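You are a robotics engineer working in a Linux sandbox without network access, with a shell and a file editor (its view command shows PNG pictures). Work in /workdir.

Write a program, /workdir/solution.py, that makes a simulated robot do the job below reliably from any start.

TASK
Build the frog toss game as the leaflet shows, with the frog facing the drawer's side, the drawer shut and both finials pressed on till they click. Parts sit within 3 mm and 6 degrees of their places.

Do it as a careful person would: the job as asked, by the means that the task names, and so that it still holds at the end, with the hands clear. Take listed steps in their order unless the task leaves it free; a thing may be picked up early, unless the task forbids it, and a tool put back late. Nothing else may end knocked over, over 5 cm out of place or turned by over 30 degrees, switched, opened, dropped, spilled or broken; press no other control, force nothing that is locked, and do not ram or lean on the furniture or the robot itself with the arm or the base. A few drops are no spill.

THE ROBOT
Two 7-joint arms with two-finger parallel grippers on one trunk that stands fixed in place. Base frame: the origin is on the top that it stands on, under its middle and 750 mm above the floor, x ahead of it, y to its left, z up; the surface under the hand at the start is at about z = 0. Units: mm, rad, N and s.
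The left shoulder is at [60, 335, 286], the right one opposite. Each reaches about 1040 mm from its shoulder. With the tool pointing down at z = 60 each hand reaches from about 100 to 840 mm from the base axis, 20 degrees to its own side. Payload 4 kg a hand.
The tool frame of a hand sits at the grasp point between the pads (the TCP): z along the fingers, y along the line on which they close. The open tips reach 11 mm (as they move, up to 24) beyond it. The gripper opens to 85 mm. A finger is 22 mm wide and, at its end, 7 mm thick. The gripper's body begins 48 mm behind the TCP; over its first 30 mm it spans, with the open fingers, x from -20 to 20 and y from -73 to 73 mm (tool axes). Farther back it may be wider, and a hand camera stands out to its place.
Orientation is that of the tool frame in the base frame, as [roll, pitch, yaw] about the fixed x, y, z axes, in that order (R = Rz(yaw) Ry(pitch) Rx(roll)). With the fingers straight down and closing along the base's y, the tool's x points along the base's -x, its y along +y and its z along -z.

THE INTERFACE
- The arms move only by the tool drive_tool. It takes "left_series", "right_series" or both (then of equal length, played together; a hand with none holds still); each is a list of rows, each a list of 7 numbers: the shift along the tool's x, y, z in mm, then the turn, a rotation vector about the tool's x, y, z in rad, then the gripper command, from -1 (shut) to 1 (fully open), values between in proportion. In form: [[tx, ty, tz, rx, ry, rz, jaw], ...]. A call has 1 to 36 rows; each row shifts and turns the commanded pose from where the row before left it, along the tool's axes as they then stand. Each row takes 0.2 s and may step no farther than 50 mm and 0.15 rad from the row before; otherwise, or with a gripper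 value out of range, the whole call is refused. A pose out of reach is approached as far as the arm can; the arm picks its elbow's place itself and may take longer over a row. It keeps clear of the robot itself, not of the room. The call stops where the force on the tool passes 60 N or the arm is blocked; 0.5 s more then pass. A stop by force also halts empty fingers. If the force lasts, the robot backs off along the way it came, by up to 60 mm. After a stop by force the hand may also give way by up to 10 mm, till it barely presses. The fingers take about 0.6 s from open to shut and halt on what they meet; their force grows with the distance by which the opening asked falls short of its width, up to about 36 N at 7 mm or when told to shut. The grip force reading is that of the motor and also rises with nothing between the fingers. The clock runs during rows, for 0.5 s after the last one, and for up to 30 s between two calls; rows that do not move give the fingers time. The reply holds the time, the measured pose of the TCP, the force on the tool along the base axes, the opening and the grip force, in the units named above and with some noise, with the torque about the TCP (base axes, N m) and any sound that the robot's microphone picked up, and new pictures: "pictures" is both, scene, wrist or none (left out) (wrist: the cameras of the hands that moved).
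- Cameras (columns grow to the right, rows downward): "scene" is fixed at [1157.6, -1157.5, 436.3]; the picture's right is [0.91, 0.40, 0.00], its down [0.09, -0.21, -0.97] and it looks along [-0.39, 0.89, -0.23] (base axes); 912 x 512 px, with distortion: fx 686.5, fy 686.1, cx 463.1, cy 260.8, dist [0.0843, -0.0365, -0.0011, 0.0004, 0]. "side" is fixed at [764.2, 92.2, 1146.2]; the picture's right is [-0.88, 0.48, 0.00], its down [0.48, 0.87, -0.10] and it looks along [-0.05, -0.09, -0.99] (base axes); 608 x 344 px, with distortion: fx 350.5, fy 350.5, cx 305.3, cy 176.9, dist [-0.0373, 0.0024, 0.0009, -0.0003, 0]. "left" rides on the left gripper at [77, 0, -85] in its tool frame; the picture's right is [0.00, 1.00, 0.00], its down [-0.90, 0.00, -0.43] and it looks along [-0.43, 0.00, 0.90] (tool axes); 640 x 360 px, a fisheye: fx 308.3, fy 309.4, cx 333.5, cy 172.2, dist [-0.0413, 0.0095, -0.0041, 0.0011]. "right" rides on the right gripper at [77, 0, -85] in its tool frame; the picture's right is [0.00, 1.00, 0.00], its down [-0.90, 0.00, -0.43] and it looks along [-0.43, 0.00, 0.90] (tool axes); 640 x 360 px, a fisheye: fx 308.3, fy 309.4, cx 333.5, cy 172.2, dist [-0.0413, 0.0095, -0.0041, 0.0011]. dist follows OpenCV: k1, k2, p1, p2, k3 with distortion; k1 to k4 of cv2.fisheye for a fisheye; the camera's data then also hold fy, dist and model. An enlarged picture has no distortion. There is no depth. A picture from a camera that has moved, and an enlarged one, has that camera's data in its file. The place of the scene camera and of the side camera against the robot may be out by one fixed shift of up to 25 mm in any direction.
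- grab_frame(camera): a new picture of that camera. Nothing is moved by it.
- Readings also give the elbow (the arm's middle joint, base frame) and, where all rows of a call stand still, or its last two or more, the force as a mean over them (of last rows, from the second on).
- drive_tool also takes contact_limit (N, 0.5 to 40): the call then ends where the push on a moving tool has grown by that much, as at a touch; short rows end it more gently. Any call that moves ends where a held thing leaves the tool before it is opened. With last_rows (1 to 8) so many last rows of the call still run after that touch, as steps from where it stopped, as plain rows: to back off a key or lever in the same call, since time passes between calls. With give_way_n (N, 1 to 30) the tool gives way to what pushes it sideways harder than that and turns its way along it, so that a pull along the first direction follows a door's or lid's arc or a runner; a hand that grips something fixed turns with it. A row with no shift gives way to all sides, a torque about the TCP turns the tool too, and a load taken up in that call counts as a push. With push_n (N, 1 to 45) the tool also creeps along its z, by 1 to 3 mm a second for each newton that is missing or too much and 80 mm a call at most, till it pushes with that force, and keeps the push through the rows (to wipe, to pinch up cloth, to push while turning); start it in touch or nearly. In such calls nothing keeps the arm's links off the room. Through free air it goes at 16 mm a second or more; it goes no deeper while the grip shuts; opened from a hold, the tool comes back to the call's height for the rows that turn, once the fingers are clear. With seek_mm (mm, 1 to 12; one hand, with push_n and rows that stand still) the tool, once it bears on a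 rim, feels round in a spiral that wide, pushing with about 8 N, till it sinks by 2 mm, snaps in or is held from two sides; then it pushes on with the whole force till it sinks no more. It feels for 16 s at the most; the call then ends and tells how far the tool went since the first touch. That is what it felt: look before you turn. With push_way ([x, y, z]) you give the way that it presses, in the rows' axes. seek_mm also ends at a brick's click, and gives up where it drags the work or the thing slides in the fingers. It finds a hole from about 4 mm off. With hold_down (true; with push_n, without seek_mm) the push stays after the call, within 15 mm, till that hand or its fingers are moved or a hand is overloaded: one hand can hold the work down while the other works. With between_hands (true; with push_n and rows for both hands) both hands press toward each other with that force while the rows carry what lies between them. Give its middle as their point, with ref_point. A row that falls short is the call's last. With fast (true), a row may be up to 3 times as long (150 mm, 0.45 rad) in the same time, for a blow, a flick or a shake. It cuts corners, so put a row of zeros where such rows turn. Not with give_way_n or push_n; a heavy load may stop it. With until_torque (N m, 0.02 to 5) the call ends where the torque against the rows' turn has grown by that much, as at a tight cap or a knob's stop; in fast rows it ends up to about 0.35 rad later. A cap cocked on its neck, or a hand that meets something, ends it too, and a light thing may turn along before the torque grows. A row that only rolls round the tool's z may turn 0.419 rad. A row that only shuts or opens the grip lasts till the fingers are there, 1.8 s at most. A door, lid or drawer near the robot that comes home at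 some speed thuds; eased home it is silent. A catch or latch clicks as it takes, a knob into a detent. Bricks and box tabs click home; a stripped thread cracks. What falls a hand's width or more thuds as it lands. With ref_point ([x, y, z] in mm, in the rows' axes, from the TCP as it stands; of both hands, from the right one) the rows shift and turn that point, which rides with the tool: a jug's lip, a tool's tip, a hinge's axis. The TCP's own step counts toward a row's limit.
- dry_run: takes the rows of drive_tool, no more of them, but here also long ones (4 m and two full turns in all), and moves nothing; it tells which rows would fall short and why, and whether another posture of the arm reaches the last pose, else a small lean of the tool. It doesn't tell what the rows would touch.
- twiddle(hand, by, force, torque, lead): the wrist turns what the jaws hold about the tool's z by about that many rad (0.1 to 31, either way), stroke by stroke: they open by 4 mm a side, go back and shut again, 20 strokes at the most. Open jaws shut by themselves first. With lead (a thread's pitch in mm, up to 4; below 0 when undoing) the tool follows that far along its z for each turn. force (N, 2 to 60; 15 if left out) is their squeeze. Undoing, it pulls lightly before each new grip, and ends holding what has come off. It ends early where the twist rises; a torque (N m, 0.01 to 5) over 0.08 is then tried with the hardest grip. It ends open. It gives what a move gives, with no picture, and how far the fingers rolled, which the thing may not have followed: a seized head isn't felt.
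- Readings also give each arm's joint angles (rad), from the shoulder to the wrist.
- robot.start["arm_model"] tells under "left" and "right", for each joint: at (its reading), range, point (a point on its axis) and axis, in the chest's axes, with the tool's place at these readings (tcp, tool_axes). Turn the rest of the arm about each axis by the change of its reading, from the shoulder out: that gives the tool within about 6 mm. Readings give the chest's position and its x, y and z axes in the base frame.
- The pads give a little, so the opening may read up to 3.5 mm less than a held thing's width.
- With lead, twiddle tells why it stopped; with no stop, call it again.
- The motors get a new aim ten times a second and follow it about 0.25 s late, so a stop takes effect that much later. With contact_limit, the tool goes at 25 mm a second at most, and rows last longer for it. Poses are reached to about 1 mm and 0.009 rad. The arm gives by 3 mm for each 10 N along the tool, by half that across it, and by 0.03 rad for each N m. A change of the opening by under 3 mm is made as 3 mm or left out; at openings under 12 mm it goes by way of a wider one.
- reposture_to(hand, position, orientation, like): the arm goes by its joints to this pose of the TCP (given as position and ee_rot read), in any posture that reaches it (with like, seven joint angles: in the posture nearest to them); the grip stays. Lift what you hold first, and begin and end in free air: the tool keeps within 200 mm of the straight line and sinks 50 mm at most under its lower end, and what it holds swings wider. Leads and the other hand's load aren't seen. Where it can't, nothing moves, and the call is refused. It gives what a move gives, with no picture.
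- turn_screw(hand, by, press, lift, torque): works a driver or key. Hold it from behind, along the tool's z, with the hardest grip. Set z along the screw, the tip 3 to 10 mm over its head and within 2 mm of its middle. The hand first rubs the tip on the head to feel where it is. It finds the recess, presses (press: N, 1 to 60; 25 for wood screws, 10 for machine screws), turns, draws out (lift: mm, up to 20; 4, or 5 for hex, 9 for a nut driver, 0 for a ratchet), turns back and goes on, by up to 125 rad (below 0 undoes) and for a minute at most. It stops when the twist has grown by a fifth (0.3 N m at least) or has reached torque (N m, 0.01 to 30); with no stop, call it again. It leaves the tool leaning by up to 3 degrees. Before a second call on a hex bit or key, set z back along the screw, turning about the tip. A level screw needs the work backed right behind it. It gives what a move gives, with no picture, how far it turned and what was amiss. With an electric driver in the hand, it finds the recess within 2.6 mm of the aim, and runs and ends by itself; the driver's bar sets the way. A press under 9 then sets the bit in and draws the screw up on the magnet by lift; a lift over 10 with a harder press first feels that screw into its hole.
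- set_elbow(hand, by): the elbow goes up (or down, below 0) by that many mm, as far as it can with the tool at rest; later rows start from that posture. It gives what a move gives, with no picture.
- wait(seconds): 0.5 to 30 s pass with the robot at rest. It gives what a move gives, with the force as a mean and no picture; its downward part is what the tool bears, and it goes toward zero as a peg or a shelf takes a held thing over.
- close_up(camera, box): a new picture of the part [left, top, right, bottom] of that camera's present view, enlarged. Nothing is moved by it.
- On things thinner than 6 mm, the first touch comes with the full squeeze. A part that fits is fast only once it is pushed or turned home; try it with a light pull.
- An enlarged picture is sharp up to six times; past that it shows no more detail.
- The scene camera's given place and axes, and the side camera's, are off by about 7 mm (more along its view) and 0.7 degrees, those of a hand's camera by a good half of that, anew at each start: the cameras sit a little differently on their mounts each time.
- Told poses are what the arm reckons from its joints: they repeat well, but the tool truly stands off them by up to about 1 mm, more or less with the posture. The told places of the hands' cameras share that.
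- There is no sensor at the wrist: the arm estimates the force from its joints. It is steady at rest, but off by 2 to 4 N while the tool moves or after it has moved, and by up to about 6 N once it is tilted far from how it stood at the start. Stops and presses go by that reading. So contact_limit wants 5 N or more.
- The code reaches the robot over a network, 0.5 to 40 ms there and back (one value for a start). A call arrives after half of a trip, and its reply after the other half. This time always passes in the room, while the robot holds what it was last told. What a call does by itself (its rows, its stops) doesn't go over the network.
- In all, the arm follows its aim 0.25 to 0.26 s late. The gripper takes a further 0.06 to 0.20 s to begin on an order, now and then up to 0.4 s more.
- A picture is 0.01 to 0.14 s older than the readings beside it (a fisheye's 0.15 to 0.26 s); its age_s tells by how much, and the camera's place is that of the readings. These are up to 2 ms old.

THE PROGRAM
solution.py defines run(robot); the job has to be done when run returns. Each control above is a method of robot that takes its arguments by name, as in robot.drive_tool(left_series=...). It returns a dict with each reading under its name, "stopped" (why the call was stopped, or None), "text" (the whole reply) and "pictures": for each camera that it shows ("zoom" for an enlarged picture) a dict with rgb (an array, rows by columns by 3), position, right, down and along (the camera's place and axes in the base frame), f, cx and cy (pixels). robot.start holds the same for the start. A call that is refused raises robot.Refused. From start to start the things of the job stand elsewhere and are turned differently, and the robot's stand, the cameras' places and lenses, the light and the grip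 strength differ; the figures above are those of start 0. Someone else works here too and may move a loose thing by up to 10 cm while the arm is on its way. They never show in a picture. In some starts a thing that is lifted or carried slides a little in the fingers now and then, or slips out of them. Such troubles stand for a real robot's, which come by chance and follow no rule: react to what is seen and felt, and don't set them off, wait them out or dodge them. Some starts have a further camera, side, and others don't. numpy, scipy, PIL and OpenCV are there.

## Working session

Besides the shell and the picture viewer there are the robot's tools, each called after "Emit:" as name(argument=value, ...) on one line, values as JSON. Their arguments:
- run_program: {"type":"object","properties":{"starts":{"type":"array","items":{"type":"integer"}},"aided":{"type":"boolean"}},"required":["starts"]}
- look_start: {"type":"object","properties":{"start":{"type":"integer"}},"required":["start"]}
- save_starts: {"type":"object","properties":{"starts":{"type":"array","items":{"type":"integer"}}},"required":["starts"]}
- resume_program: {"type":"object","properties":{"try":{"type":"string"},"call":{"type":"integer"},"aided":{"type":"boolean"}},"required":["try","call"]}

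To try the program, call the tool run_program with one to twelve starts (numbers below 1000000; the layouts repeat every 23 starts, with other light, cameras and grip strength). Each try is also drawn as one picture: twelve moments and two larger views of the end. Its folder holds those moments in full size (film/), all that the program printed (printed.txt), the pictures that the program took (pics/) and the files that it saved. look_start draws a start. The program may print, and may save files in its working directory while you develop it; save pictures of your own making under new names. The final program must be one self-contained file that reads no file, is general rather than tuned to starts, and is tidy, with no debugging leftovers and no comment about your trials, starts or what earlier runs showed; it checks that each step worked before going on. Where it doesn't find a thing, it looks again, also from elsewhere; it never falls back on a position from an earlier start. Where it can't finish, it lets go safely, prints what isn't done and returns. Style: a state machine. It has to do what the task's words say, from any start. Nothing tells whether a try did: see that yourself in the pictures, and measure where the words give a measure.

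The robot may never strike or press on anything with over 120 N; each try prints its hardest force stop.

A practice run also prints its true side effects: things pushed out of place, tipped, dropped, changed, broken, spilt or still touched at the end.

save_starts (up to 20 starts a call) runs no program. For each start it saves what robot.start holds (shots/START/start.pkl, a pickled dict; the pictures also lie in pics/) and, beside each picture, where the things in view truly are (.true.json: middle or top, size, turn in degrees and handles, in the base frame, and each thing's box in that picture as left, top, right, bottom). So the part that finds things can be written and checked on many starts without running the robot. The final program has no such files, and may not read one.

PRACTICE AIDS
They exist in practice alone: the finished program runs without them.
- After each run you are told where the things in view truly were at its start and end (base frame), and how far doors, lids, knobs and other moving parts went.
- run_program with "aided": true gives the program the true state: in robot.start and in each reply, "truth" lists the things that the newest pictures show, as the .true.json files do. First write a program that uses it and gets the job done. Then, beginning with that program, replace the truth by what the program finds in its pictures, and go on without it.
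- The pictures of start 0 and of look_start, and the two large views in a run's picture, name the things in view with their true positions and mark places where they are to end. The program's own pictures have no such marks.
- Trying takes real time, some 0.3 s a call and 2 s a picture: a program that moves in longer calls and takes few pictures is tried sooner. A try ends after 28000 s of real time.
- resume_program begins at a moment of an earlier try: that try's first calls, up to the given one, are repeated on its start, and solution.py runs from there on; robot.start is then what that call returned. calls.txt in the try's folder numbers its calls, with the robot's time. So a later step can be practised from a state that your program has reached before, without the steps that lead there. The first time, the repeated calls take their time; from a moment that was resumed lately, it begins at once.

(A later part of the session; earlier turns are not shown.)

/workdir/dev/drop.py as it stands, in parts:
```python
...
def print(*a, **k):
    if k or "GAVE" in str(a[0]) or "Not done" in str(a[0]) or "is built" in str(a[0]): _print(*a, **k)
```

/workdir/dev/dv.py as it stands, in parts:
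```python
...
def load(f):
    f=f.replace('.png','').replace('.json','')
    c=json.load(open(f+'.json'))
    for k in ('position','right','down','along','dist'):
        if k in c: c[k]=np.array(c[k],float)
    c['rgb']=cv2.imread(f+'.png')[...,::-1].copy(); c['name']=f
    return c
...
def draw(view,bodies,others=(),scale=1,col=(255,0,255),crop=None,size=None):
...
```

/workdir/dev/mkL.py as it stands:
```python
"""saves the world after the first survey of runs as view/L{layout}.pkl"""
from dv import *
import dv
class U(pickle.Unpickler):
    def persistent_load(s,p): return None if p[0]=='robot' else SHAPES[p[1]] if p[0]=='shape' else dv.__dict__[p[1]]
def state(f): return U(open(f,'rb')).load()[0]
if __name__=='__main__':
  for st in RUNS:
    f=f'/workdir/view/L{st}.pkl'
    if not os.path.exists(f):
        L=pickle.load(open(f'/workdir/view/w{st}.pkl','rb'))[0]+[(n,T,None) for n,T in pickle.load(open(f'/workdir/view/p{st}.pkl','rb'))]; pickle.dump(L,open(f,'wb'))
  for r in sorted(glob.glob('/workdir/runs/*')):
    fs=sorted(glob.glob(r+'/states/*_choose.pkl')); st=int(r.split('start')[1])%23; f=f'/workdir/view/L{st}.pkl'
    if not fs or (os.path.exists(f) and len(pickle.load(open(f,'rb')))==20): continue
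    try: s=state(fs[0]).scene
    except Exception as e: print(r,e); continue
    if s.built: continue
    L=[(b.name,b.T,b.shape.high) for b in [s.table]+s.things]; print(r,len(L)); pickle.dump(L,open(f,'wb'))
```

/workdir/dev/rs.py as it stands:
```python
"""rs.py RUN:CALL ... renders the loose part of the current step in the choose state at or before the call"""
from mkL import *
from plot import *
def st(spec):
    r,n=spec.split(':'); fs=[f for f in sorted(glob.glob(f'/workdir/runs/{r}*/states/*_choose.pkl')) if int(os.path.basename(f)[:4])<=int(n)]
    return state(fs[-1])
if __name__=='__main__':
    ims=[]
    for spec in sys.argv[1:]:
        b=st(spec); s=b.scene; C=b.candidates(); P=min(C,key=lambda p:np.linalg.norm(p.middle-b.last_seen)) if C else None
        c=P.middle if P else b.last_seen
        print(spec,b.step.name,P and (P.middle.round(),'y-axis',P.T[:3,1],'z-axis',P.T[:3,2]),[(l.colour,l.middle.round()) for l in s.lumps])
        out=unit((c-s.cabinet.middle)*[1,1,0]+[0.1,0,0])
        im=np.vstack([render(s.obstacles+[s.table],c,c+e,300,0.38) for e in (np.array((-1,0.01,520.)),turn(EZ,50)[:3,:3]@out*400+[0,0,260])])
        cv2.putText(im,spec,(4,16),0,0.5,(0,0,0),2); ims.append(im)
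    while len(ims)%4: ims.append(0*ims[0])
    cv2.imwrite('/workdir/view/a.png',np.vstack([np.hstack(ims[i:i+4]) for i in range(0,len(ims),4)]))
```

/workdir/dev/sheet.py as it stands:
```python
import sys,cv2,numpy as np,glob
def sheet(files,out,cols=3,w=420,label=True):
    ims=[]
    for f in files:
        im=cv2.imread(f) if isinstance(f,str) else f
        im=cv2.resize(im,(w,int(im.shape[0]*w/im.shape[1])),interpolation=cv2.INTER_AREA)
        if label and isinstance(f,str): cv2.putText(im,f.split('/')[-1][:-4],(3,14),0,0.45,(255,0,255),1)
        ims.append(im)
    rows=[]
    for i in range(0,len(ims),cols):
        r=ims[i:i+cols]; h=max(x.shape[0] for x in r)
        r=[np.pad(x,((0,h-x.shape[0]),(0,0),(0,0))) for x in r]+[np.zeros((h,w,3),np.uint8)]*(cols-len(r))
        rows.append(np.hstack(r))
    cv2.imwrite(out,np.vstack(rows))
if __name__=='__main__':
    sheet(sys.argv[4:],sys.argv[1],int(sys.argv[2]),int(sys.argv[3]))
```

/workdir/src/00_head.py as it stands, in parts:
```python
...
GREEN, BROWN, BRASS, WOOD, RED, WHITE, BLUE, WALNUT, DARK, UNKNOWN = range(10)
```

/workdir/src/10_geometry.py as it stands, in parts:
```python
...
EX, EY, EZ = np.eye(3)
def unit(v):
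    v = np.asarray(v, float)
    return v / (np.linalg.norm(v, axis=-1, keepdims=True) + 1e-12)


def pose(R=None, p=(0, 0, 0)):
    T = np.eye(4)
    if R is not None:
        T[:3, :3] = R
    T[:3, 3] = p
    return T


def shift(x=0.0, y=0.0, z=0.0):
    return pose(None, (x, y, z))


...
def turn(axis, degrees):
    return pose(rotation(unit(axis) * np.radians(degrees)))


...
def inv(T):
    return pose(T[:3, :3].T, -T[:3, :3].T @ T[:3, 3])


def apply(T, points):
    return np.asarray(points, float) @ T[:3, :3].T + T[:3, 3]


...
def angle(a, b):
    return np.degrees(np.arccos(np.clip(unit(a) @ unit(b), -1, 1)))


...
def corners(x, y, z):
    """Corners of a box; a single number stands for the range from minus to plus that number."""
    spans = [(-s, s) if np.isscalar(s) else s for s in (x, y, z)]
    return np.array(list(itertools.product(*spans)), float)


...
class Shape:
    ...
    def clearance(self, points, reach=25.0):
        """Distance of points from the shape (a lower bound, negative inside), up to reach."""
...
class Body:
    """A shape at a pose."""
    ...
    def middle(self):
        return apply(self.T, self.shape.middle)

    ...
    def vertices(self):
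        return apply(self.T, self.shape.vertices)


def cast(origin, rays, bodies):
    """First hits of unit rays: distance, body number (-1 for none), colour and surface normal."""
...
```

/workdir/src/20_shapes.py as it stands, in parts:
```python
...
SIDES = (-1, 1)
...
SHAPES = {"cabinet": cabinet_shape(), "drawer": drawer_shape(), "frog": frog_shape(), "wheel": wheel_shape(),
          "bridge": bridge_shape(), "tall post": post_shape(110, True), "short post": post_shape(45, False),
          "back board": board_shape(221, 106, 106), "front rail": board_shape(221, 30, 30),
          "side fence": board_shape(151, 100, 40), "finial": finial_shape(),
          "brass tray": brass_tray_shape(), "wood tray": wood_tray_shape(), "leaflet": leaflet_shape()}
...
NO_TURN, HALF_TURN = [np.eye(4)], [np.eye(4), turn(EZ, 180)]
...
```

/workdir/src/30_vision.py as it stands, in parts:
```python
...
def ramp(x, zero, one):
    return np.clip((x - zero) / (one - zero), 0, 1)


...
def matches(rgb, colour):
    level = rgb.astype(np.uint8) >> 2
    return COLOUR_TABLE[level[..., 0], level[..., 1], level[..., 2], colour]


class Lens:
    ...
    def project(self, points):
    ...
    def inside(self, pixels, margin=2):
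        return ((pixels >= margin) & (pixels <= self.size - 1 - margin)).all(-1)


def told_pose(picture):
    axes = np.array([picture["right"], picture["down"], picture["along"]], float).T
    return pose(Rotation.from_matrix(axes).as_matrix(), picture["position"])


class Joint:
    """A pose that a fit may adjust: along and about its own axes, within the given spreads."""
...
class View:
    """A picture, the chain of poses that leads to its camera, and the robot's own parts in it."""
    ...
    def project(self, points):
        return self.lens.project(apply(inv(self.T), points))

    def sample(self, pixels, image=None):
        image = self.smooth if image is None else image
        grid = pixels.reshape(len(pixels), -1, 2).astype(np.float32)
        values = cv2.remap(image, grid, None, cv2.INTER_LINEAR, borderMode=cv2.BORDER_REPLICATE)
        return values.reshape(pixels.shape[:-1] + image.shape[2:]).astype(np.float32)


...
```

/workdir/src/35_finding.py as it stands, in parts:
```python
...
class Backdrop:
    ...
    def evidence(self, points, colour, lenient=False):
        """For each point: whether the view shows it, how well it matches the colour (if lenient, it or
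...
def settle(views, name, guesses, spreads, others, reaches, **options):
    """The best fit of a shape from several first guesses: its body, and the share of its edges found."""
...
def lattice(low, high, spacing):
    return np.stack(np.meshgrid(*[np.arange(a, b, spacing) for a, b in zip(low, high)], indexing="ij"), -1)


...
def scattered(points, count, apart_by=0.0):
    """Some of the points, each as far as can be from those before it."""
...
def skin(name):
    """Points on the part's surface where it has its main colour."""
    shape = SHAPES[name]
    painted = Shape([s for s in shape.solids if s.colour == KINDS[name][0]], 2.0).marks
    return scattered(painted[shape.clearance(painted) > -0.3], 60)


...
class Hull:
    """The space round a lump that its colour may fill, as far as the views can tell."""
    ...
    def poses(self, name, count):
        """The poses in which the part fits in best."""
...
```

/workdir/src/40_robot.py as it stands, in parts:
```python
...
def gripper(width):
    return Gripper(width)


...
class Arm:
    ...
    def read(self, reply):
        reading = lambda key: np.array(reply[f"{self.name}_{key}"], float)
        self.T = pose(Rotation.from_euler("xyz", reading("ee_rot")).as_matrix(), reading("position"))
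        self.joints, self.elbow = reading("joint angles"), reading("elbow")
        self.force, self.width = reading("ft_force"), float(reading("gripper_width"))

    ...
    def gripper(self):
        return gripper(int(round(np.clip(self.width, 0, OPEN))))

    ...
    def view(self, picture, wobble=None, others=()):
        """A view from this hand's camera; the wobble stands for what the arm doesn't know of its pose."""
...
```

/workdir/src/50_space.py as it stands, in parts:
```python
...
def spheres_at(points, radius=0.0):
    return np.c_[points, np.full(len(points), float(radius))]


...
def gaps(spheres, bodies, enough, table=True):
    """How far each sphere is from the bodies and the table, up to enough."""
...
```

```bash
cd /workdir && cat > dev/rv.py <<'E'
"""real views of a run: rv('029_start47',1558,3) -> builder at the next choose, the last n zoom views up to that call"""
from mkL import *
import dv
dv.log=lambda *a:None
def rv(run,call,n):
    r=glob.glob(f'/workdir/runs/{run}*')[0]
    calls=[int(l.split()[0]) for l in open(r+'/calls.txt') if 'close_up' in l]
    pics=sorted(glob.glob(r+'/pics/*_zoom.png'),key=lambda f:int(os.path.basename(f).split('_')[0]))
    ks=[k for k,c in enumerate(calls) if c<=call][-n:]
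    f=[f for f in sorted(glob.glob(r+'/states/*_choose.pkl')) if int(os.path.basename(f)[:4])>=call][0]
    b=state(f); views=[]
    P=[load(pics[k]) for k in ks]
    arm=min(b.scene.arms,key=lambda a:np.linalg.norm((a.T@a.camera)[:3,3]-P[-1]['position']))
    for p in P:
        tool=told_pose(p)@inv(arm.camera); w=Joint(np.eye(4),.5,.06)
        v=View(p,[tool,w,arm.camera,arm.mount],[Body(gripper(30).seen_from_own_camera,tool)]); v.arm,v.tool,v.wobble=arm,tool,w; views.append(v)
    return b,views
CASES=[('029_start47',1119,5,'back board'),('029_start47',1438,5,'front rail'),('029_start47',1486,3,'front rail'),('029_start47',1518,3,'front rail'),('029_start47',1558,3,'front rail'),('029_start47',1585,3,'front rail'),('029_start47',1765,3,'side fence'),('029_start47',1784,3,'side fence'),
 ('029_start53',1101,3,'back board'),('029_start53',1179,3,'front rail'),('029_start53',1195,3,'front rail'),('029_start53',1243,3,'front rail'),('029_start53',1432,3,'side fence'),('029_start61',874,3,'back board'),('029_start61',968,3,'front rail'),('029_start61',1149,3,'side fence')]
def case(c):
    b,views=rv(*c[:3]); cand=[p for p in b.scene.loose if p.name==c[3]]
    v=views[-1]; part=min(cand,key=lambda p:np.linalg.norm(v.project(p.middle)-v.lens.size/2))
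    return b,views,part,[x for x in b.scene.scenery if x is not part]
E
cd dev && cat > t30.py <<'E'
from rv import *
def flipped(name,T): return T@shift(z=SHAPES[name].high[2])@turn(EX,180)
def print_score(views,part,others):
    tot=np.zeros(2)
    for v in views:
        for s in SIDES:
            for k,zs in enumerate(((66,74),(33,41))):
                pts=apply(part.T,lattice((-58,3*s,zs[0]),(59,3*s+1,zs[1]),2.0).reshape(-1,3)); to=pts-v.T[:3,3]
                d=cast(v.T[:3,3],unit(to),[part]+others+v.robot_parts)[0]; px=v.project(pts)
                ok=(np.abs(d-np.linalg.norm(to,axis=1))<1.5)&v.lens.inside(px)
                if ok.any(): tot[k]+=matches(v.sample(px[ok]),RED).sum()
    return tot
def corner_score(views,A,B,others):
    out=[]
    for v in views:
        eye=v.T[:3,3]; sh=A.shape
        cs=apply(A.T,corners(sh.high[0],0,(0,sh.high[2]))[[0,1,4,5]] if False else np.array([(s*sh.high[0],0,z) for s in SIDES for z in (0,sh.high[2])]))
        for c in cs:
            p=v.project(c)
            if not v.lens.inside(p,14): continue
            r=7*v.lens.f[0]/np.linalg.norm(c-eye)
            px=np.stack(np.meshgrid(np.arange(-r,r,.5),np.arange(-r,r,.5)),-1).reshape(-1,2)+p
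            rays=v.lens.rays(px)@v.T[:3,:3].T
            a,b=[cast(eye,rays,[X]+others+v.robot_parts)[1]==0 for X in (A,B)]
            if (a&b).sum()<50 or (a^b).sum()==0: continue
            L=v.sample(px,v.rgb).min(-1); hi,lo=np.median(L[a&b]),np.median(L[~a&~b])
            if hi-lo<40: continue
            w=np.clip((L-lo)/(hi-lo),0,1)*2-1
            out.append((w[a&~b].sum()-w[b&~a].sum())*(3.5/r)**2)
    return np.array(out)
if __name__=='__main__':
  for c in CASES:
    b,views,part,others=case(c); name=c[3]; res=[]
    for T in ([part.T,flipped(name,part.T)] if name!='side fence' else [part.T]):
        body,share=settle(views,name,[T],(3,10),others,(3,2,1.2,1)); res.append(body)
        print(c[0][-2:],c[1],name,'share %.2f'%share,'mid',body.middle,'up',body.T[:3,2],'normal tilt %.1f'%min(angle(body.T[:3,1],EZ),angle(body.T[:3,1],-EZ)),'low %.1f'%body.vertices[:,2].min(), print_score(views,body,others) if name=='back board' else '')
    if len(res)>1: s=corner_score(views,*res,others); print('      corners',s.round(1),'sum %.1f'%s.sum())
E
OMP_NUM_THREADS=1 python3 t30.py
```

```text
47 1119 back board share 0.67 mid [540.22 267.82  59.12] up [-0.05 -0.43 -0.9 ] normal tilt 64.4 low 9.7 [  0.  124.4]
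47 1119 back board share 0.70 mid [540.11 266.91  57.14] up [0.05 0.43 0.9 ] normal tilt 64.4 low 8.5 [158.55   0.  ]
      corners [-9.2  2.7  0.9 -0.1 -0.1  0.6 -9.1  2.  -1.1  0.1 -2.5 -0.1 -0.1  0.4 -0.5] sum -16.0
47 1438 front rail share 0.69 mid [439.25 -32.57  84.89] up [ 0.05  0.25 -0.97] normal tilt 75.3 low 69.3 
47 1438 front rail share 0.85 mid [439.34 -32.03  82.77] up [-0.05 -0.26  0.97] normal tilt 74.9 low 67.7 
      corners [-3.6 -0.8  2.6 -1.9  6.5  4.8  0.9  0.6  0.8  5.8  1.1  1.1  1.5  0.5  0.9 -3.  -1.1] sum 16.7
47 1486 front rail share 0.73 mid [605.66 -35.25  68.09] up [-0.48  0.1  -0.87] normal tilt 88.9 low 1.3 
47 1486 front rail share 0.90 mid [604.51 -34.89  65.67] up [ 0.48 -0.09  0.87] normal tilt 89.5 low -0.3 
      corners [ 1.  -0.9  0.7  1.5 -1.8 -0.5 -5.2  0.6 11.3 -1.5 -1.4  2.9] sum 6.7
47 1518 front rail share 0.73 mid [632.04 -39.55  60.72] up [-0.4   0.06 -0.92] normal tilt 89.8 low 2.7 
47 1518 front rail share 0.92 mid [631.06 -39.46  57.89] up [ 0.39 -0.07  0.92] normal tilt 89.8 low 0.5 
      corners [-4.1  0.2  1.8  1.3  3.3 -0.   0.1  0.5  5.5 -0.2 -0.2  0.1] sum 8.2
47 1558 front rail share 0.75 mid [683.49 -27.46   5.05] up [-0.13 -0.99 -0.07] normal tilt 4.0 low 0.7 
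47 1558 front rail share 0.85 mid [683.68 -27.73   4.69] up [ 0.13  0.99 -0.02] normal tilt 1.2 low 1.3 
      corners [-3.7 -7.3 -3.5 -5.1 -8.6 -2.9 -4. ] sum -35.0
47 1585 front rail share 0.75 mid [686.77 -19.99   3.2 ] up [-0.23 -0.96 -0.14] normal tilt 8.1 low -1.9 
47 1585 front rail share 0.77 mid [686.78 -20.28   3.36] up [0.23 0.97 0.05] normal tilt 2.6 low -0.2 
      corners [-3.6 -7.4 -2.6 -7.7 -3.9 -3.3 -0.5 -1.7 -0.6 -1.6 -5.5 -7.3] sum -45.7
47 1765 side fence share 0.86 mid [ 383.04 -295.7    12.12] up [ 1.    0.05 -0.  ] normal tilt 0.1 low 8.9 
47 1784 side fence share 0.87 mid [ 370.94 -292.74   14.95] up [0.98 0.04 0.21] normal tilt 12.2 low 1.5 
53 1101 back board share 0.77 mid [587.91 407.03  60.65] up [-0.01 -0.05  1.  ] normal tilt 87.0 low 6.8 [92.47  2.88]
53 1101 back board share 0.61 mid [587.87 407.03  60.55] up [ 0.    0.06 -1.  ] normal tilt 86.8 low 7.3 [ 3.11 90.56]
      corners [ -0.2  10.6   0.9  -3.6  20.   -4.7 -10.    3.1   0.6] sum 16.7
53 1179 front rail share 0.78 mid [613.54 357.02  66.06] up [ 0.74 -0.67 -0.01] normal tilt 30.1 low 8.0 
53 1179 front rail share 0.65 mid [613.93 356.74  65.87] up [-0.77  0.64 -0.07] normal tilt 30.4 low 6.9 
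      corners [ 7.1  9.   4.   1.9  3.5  0.6  4.  26.7 22.6 15.5  2.5] sum 97.3
53 1195 front rail share 0.68 mid [615.4  362.27  67.47] up [ 0.74 -0.67 -0.04] normal tilt 27.5 low 13.3 
53 1195 front rail share 0.58 mid [616.12 362.69  66.78] up [-0.77  0.64 -0.06] normal tilt 27.7 low 12.3 
      corners [ 10.7   2.3  -4.7  -6.3  -7.   12.4 -12.5] sum -5.0
53 1243 front rail share 0.61 mid [619.11 364.75  64.23] up [ 0.74 -0.68 -0.04] normal tilt 27.6 low 10.0 
53 1243 front rail share 0.62 mid [620.71 365.67  63.52] up [-0.75  0.67  0.01] normal tilt 27.5 low 9.8 
      corners [ -6.2 -17.4   9.1 -22.8 -19.1 -14.5 -13.9] sum -84.8
53 1432 side fence share 0.84 mid [614.78 318.05  58.67] up [-0.01 -0.13  0.99] normal tilt 82.5 low 8.8 
61 874 back board share 0.88 mid [534.64  23.94  45.04] up [-0.95 -0.12  0.27] normal tilt 21.5 low 1.6 [  0.   214.45]
61 874 back board share 0.92 mid [534.16  23.74  44.71] up [ 0.95  0.12 -0.28] normal tilt 21.6 low 0.6 [224.62   0.  ]
      corners [ -0.7  -2.  -11.7  -1.3  -2.6  -3.4  -0.4  -2.3  -1.1  -6.3] sum -31.8
61 968 front rail share 0.84 mid [258.18 294.31  23.41] up [-0.    0.01  1.  ] normal tilt 89.6 low 8.3 
61 968 front rail share 0.63 mid [257.96 294.54  25.5 ] up [ 0.01 -0.01 -1.  ] normal tilt 88.9 low 10.3 
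      corners [-0.1  2.5  0.2  1.1  1.2  0.2  4.4 -0.2 14.4] sum 23.7
61 1149 side fence share 0.93 mid [273.42  35.23  10.21] up [-0.73  0.67  0.13] normal tilt 7.4 low 1.0 
```

```bash
cd /workdir && awk -F'[#\\]]' '$2>=1765 && $2<=1790' runs/029_start47/log.txt | grep -v "resettle\|plan None" | cut -c1-220 | head -24; cd dev; python3 rs.py 029_start47:1765 029_start47:1784 029_start47:1182 029_start53:1179 029_start53:1416 029_start61:874 029_start61:1149 029_start47:1438 | cut -c1-200
```

```text
[2450.7 #1765] identify [ 376. -298.   38.] 3 side fence 1 0.91 [ 333.04 -297.44   12.48] head -87.1 tilt 90.0
[2450.7 #1765] STATE choose side fence
[2450.7 #1765] STATE plan_step side fence
[2450.7 #1765] plan ('right', 'side fence', array([45.  ,  0.  , 26.07]), np.int64(57), 73, 73, 'lean', 0, 45) 24.53 81 2
[2450.7 #1765] plan ('left', 'side fence', array([-30.  ,   0.  ,  73.91]), np.int64(6), 23, 23, 'lean', 46, 10) 3.72 259 1
[2450.7 #1765] STATE approach side fence
[2475.9 #1768] standoff side fence 0.95 [-0.4   0.23 -0.32] 0.2
[2475.9 #1768] STATE grasp side fence
[2484.4 #1772] STOP drive_tool stopped in row 5 (right hand): the force on the tool passed its limit at 60 N (the readings are from after the stop); the commanded pose is now the measured one
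[2484.4 #1772] TEXT drive_tool stopped in row 5 (right hand): the force on the tool passed its limit at 60 N (the readings are from after the stop); the commanded pose is now the measured one
[2484.4 #1772] grasp True 12.4 57 [  0.85  -4.47 -18.76] [ 0.3 -2.8  8.2]
[2486.3 #1773] TEXT drive_tool stops so far: 1, the hardest at 60 N
[2488.0 #1774] TEXT drive_tool stops so far: 1, the hardest at 60 N
[2489.6 #1775] TEXT drive_tool stops so far: 1, the hardest at 60 N
[2489.6 #1775] SETBACK the fingers missed the side fence
[2489.6 #1775] STATE look_again side fence
[2491.2 #1777] TEXT drive_tool stops so far: 1, the hardest at 60 N
[2494.0 #1780] TEXT drive_tool stops so far: 1, the hardest at 60 N
[2496.8 #1783] TEXT drive_tool stops so far: 1, the hardest at 60 N
[2496.8 #1784] look again side fence 0.91 [13.63 12.38]
[2496.8 #1784] STATE choose side fence
[2496.8 #1784] STATE plan_step side fence
[2496.8 #1784] SETBACK no grasp was found
[2496.8 #1784] STATE free_part side fence
029_start47:1765 side fence (array([ 383., -295.,   13.]), 'y-axis', array([ 0., -0., -1.]), 'z-axis', array([1.  , 0.05, 0.  ])) []
029_start47:1784 side fence (array([ 371., -292.,   15.]), 'y-axis', array([ 0.21,  0.  , -0.98]), 'z-axis', array([0.98, 0.04, 0.21])) []
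029_start47:1182 back board (array([541., 267.,  59.]), 'y-axis', array([-0.11, -0.9 ,  0.43]), 'z-axis', array([-0.05, -0.43, -0.9 ])) []
029_start53:1179 front rail (array([614., 356.,  66.]), 'y-axis', array([0.34, 0.37, 0.87]), 'z-axis', array([ 0.74, -0.67, -0.  ])) []
029_start53:1416 side fence (array([616., 318.,  58.]), 'y-axis', array([0.05, 0.99, 0.14]), 'z-axis', array([-0.01, -0.14,  0.99])) [(5, array([329., -31.,  70.])), (5, array([463., -27.,  80.])), (5
029_start61:874 back board (array([536.,  23.,  45.]), 'y-axis', array([0.23, 0.28, 0.93]), 'z-axis', array([-0.95, -0.12,  0.27])) []
029_start61:1149 side fence (array([274.,  35.,  11.]), 'y-axis', array([-0.1 ,  0.1 , -0.99]), 'z-axis', array([-0.73,  0.67,  0.14])) []
029_start47:1438 front rail (array([439., -33.,  86.]), 'y-axis', array([0.16, 0.95, 0.25]), 'z-axis', array([ 0.04,  0.25, -0.97])) []
```

View /workdir/view/a.png

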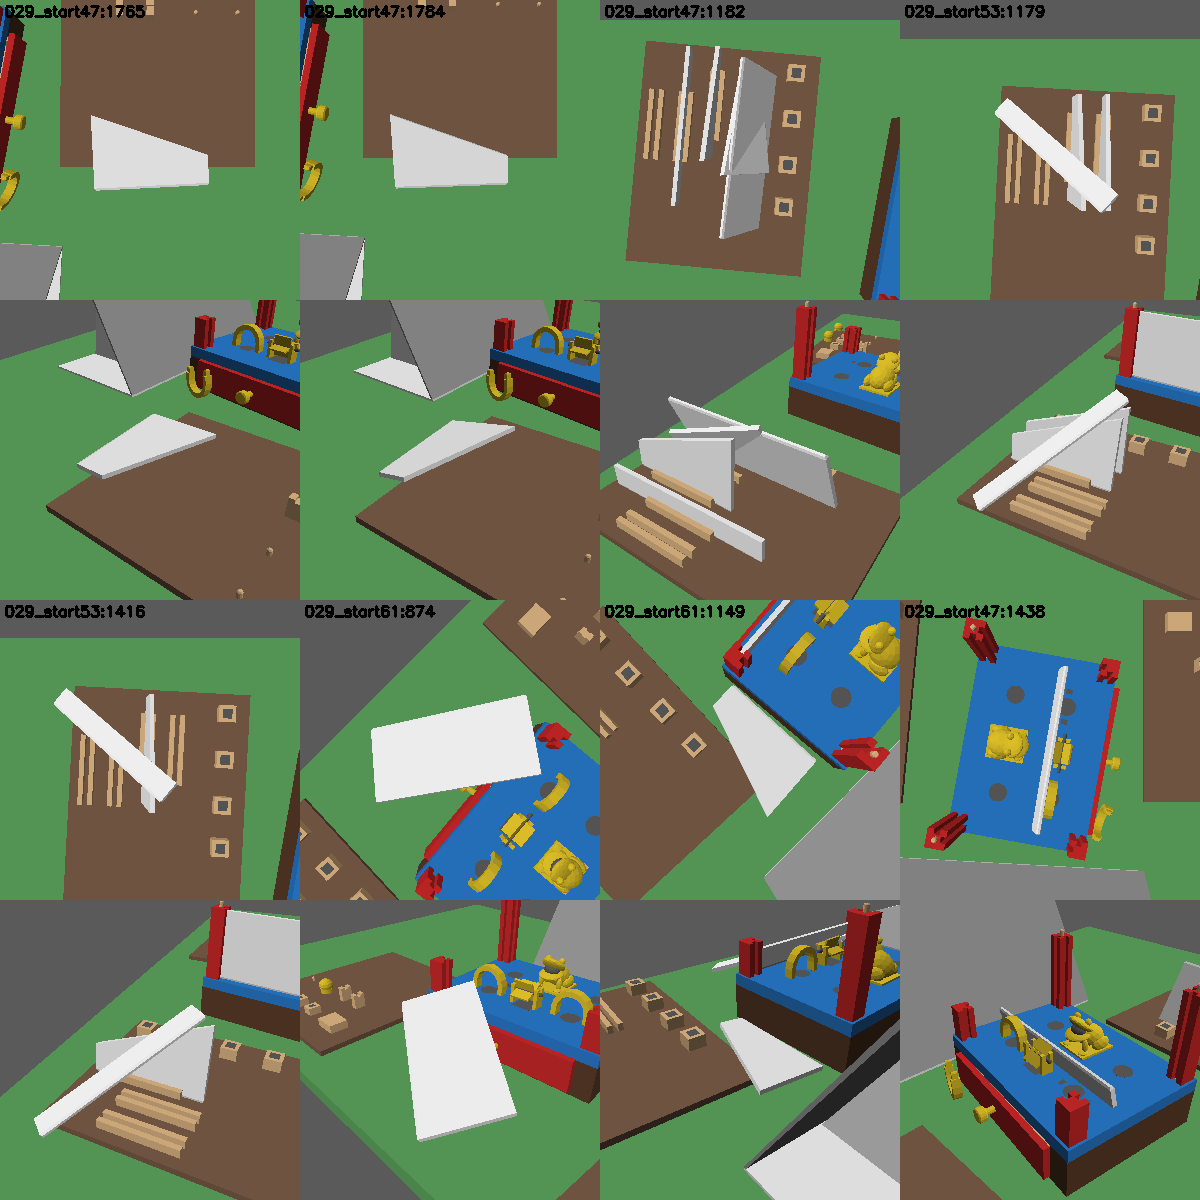

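```bash
cd /workdir && grep -h "lumps" runs/029_start{47,53,61}/log.txt | grep "(5," | sed -E 's/array\(//g; s/\]\),/]/g; s/\., +/ /g; s/ +/ /g; s/\.\]/]/g' | cut -c1-200 | awk 'NR%2==1' | head -14; awk -F'[#\\]]' '$2>=1320 && $2<=1370' runs/029_start53/log.txt | grep "identify\|DROP\|lumps" | cut -c1-150; cd dev; cat > t31.py <<'E'
from rv import *
b,views=rv('029_start53',int(sys.argv[1]),5)
cv2.imwrite('/workdir/view/a.png',np.hstack([cv2.resize(v.rgb[...,::-1],(320,320)) for v in views]))
E
python3 t31.py 1351
```

```text
[1503.3 #1104] lumps [(5, [515 265 74] 18352), (5, [549 321 58] 237), (5, [633 317 76] 132), (5, [547 193 16] 38)]
[1966.7 #1418] lumps [(5, [437 -30 90] 936)]
[2345.8 #1684] lumps [(5, [605 277 70] 1207), (5, [459 263 64] 77)]
[1819.7 #1155] lumps [(5, [615 331 70] 1415), (5, [519 53 126] 24)]
[2563.4 #1592] lumps [(5, [574 -39 88] 2118), (5, [ 498 -139 58] 186), (5, [ 606 -113 28] 176), (5, [ 512 -115 26] 72), (5, [462 -27 82] 26), (5, [518 -17 76] 16)]
[1209.8 #863] lumps [(5, [530 12 70] 17959), (5, [ 536 -144 70] 49), (5, [ 430 -206 124] 16)]
[1753.4 #1138] lumps [(5, [276 16 64] 7336), (5, [218 140 124] 95)]
[2063.2 #1345] lumps [(5, array([329., -31.,  70.]), 1074), (5, array([463., -27.,  80.]), 31), (5, array([311.,  67., 128.]), 27), (5, array([425., -
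[2076.0 #1357] identify [329. -31.  70.] 3 side fence 10 0.37 [269.84 -50.47 110.35] head -3.5 tilt 71.5
[2082.5 #1366] identify [329. -31.  70.] 5 side fence 10 0.39 [ 295.8  -115.6    15.77] head -97.6 tilt 36.3
```

View /workdir/view/a.png

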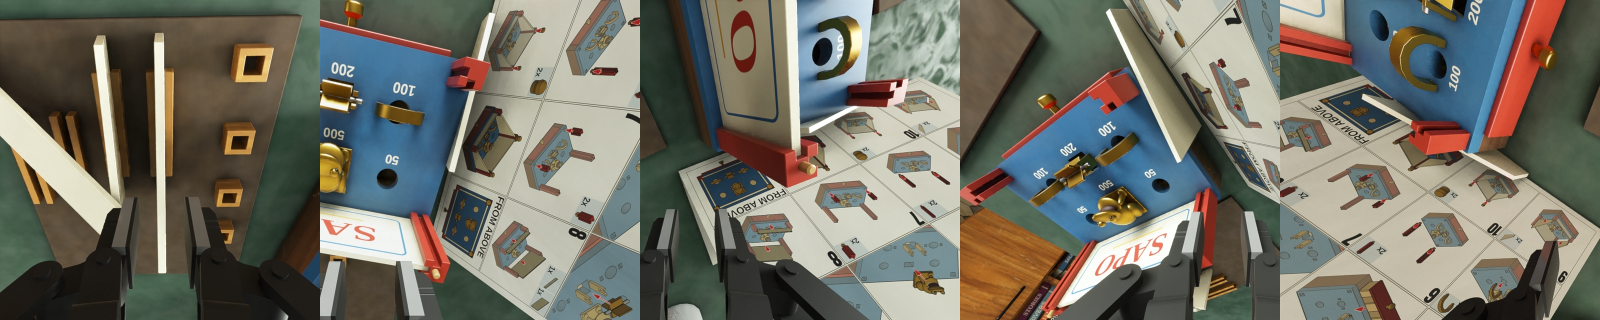

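```bash
cd /workdir/dev; cat > t31.py <<'E'
from rv import *
b,views=rv('029_start53',1366,5); s=b.scene
lump=max(s.lumps,key=lambda l:len(l.points)); print(lump.middle,np.ptp(lump.points,axis=0),lump.size)
t=time.time(); hull=Hull(lump,views,s.scenery); print(hull.filled.sum()*hull.spacing**3,time.time()-t)
G=hull.poses('side fence',30); print(len(G),time.time()-t)
for T in G[:12]:
    body,sh=settle(views,'side fence',[T],(4,15),s.scenery,(3.5,2),most=90)
    body2,sh2=settle(views,'side fence',[T],(10,15),s.scenery,(12,7,3.5,2),most=90)
    print(apply(T,SHAPES['side fence'].middle).round(),T[:3,0],T[:3,2],'%.2f %.2f'%(sh,sh2),body2.middle.round())
print(time.time()-t)
# truth: middle 326,-14,50 turned 80
best=[]
for flip in (0,180):
  for lean in (-15,-8,0,8,15):
    T=shift(326,-14,50)@turn(EZ,80+flip)@turn(EX,lean)@shift(z=-50)
    body,sh=settle(views,'side fence',[T],(10,15),s.scenery,(12,7,3.5,2,1)); best.append((sh,body))
sh,body=max(best,key=lambda x:x[0]); print('true',sh,body.middle,body.T[:3,0],body.T[:3,2])
p=apply(body.T,skin('side fence')); c=np.rint((p-hull.low)/hull.spacing).astype(int).clip(0,np.array(hull.filled.shape)-1); print(hull.distance[tuple(c.T)].round()); print(p[:,2].round())
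cv2.imwrite('/workdir/view/a.png',np.hstack([cv2.resize(draw(v,[body],s.scenery),(400,400)) for v in views[:4]]))
E
OMP_NUM_THREADS=1 python3 t31.py
```

```text
[328.64 -30.53  70.  ] [ 36. 180. 136.] 234.45568498069818
370630.57800808875 0.19498491287231445
19 0.7841017246246338
[ 264. -106.   58.] [-0.2  -0.98  0.02] [-0.67  0.15  0.73] 0.37 0.61 [ 263. -116.   46.]
[ 253. -117.   57.] [0.01 0.95 0.32] [-0.85 -0.16  0.51] 0.39 0.49 [ 254. -116.   47.]
[ 276. -100.   59.] [-0.25 -0.97  0.04] [-0.46  0.16  0.87] 0.24 0.29 [271. -96.  62.]
[ 289. -101.   32.] [-0.04 -0.97 -0.26] [ 0.66  0.17 -0.73] 0.26 0.20 [297. -95.  26.]
[276. -81.  52.] [ 0.28 -0.85 -0.45] [ 0.63  0.52 -0.58] 0.33 0.32 [282. -85.  49.]
[289. -72.  77.] [-0.41 -0.91 -0.1 ] [-0.28  0.03  0.96] 0.19 0.26 [293. -68.  92.]
[271. -87.  57.] [-0.32 -0.94  0.13] [-0.61  0.31  0.73] 0.31 0.48 [274. -84.  45.]
[299. -54.  80.] [-0.36 -0.93 -0.11] [-0.22 -0.03  0.98] 0.20 0.26 [305. -50.  89.]
[286. -98.  49.] [-0.05 -0.87 -0.49] [ 0.79  0.27 -0.56] 0.22 0.31 [295. -93.  44.]
[293. -59.  86.] [-0.21 -0.81 -0.54] [-0.54 -0.37  0.76] 0.26 0.24 [296. -59.  88.]
[281. -96.  42.] [ 0.23 -0.87 -0.43] [ 0.66  0.46 -0.59] 0.38 0.46 [285. -85.  32.]
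[291. -58.  86.] [0.12 0.72 0.69] [-0.59 -0.51  0.63] 0.21 0.29 [291. -52. 100.]
2.314415216445923
true 0.8587376307010536 [326.86 -14.36  50.1 ] [-0.17 -0.98  0.  ] [ 0.14 -0.02  0.99]
[ 1.  4.  9.  0.  2.  3.  1.  1. 13.  3.  3.  7.  1.  1.  0.  0.  1.  8.  2.  1.  2.  5.  2.  1.  3.  0.  0.  9.  1.  1.  0.  0. 14. 14.  3.  2.  1.  0.  1.  1.  1.  1.
  1. 13.  4.  6.  1.  6.  5.  0.  2.  6.  0.  1.  0.  0.  1.  1.  7.  1.]
[99.  1.  0. 63. 41.  4. 80. 45.  1. 68.  4.  4. 90. 26. 73. 54. 20.  3. 39. 83.  3.  3. 55.  3. 67. 86. 58.  3. 95. 12. 77. 50.  4.  4. 10. 31. 90. 43. 48. 96. 74. 51.
  4.  4.  1.  1. 34.  0.  1. 75. 63.  1. 89. 64.  7. 17. 29. 21. 17. 36.]
```

```bash
cd /workdir/dev; cat > t32.py <<'E'
from rv import *
def flat_poses(lump,name,count):
    shape,points=SHAPES[name],scattered(lump.points,80); centre=points.mean(0)
    axes=np.linalg.svd(points-centre,full_matrices=False)[2]
    plane=pose(np.c_[axes[0],axes[2],np.cross(axes[0],axes[2])],centre)
    poses=[plane@flip@turn(EY,a)@shift(x,0,z)@shift(*-shape.middle) for flip in HALF_TURN for a in range(0,360,15) for x in (-24,-12,0,12,24) for z in (-24,-12,0,12,24)]
    poses=[T for T in poses if apply(T,shape.vertices)[:,2].min()>-8]
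    cost=[np.mean(np.clip(shape.clearance(apply(inv(T),points)*[1,0,1]),0,12)) for T in poses]
    return [poses[k] for k in np.argsort(cost)[:count]]
b,views=rv('029_start53',1366,5); s=b.scene
lump=max(s.lumps,key=lambda l:len(l.points))
t=time.time();G=flat_poses(lump,'side fence',12); print(time.time()-t)
for T in G:
    body,sh=settle(views,'side fence',[T],(4,15),s.scenery,(3.5,2),most=90)
    body2,sh2=settle(views,'side fence',[T],(10,15),s.scenery,(12,7,3.5,2),most=90)
    print(apply(T,SHAPES['side fence'].middle).round(),T[:3,0],T[:3,2],'%.2f %.2f'%(sh,sh2),body2.middle.round())
print('--- hull with unseen space allowed')
src=open('/workdir/src/35_finding.py').read()
def cs(backdrops, points, colour, bodies, trust):
    alive, support, objection = np.arange(len(points)), np.zeros(len(points)), np.zeros(len(points))
    for backdrop in backdrops:
        seen, match, doubtful = backdrop.evidence(points[alive], colour, trust > 0)
        weight = seen * (1.0 if backdrop.view.lens.model == "fisheye" else 3.0)
        support[alive] += weight * np.where(doubtful, trust * match, ramp(match, 0.3, 1))
        objection[alive] += weight * ramp(match, 0.45, 0.1)
        alive = alive[objection[alive] < 2.5]
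    alive = alive[gaps(spheres_at(points[alive]), bodies, 2, table=False) > 0.5]
    score = np.zeros(len(points))
    score[alive] = (support[alive]+.3) / (support[alive] + 3 * objection[alive] + 0.6)
    return score
dv.coloured_space=cs
hull=Hull(lump,views,s.scenery); G=hull.poses('side fence',40); print(len(G))
cov=[np.mean(SHAPES['side fence'].clearance(apply(inv(T),lump.points))<6) for T in G]
for k in np.argsort(cov)[::-1][:5]:
    T=G[k]; body2,sh2=settle(views,'side fence',[T],(10,15),s.scenery,(7,3.5,2),most=90); print(k,'%.2f %.2f'%(cov[k],sh2),body2.middle.round())
E
OMP_NUM_THREADS=1 python3 t32.py
```

```text
0.05494999885559082
[329. -19.  38.] [-0.03 -0.73 -0.68] [ 0.17  0.67 -0.72] 0.24 0.29 [327. -14.  36.]
[325. -21.  66.] [-0.11 -0.97 -0.23] [-0.13 -0.22  0.97] 0.32 0.34 [324. -22.  62.]
[324. -32.  63.] [-0.11 -0.97 -0.23] [-0.13 -0.22  0.97] 0.22 0.31 [322. -30.  58.]
[326. -17.  66.] [-0.14 -0.99  0.03] [-0.1   0.04  0.99] 0.23 0.39 [327. -14.  59.]
[323. -44.  61.] [-0.11 -0.97 -0.23] [-0.13 -0.22  0.97] 0.21 0.29 [321. -39.  54.]
[328. -23.  38.] [-0.07 -0.88 -0.47] [ 0.16  0.46 -0.87] 0.21 0.32 [329. -11.  28.]
[327. -33.  33.] [-0.07 -0.88 -0.47] [ 0.16  0.46 -0.87] 0.21 0.36 [328. -22.  21.]
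[329. -10.  46.] [-0.03 -0.73 -0.68] [ 0.17  0.67 -0.72] 0.25 0.27 [329. -10.  42.]
[330. -17.  28.] [-0.07 -0.88 -0.47] [ 0.16  0.46 -0.87] 0.29 0.35 [330. -15.  24.]
[331.  -2.  37.] [-0.03 -0.73 -0.68] [ 0.17  0.67 -0.72] 0.26 0.34 [331.  -4.  30.]
[327. -18.  54.] [-0.14 -0.99  0.03] [-0.1   0.04  0.99] 0.22 0.86 [327. -14.  50.]
[331.  -7.  34.] [-0.07 -0.88 -0.47] [ 0.16  0.46 -0.87] 0.28 0.34 [331.  -4.  30.]
--- hull with unseen space allowed
24
18 0.35 0.26 [303. -50.  86.]
11 0.35 0.21 [302. -65.  62.]
9 0.28 0.22 [289. -74.  82.]
16 0.25 0.26 [311. -45.  65.]
14 0.22 0.25 [294. -59.  87.]
```

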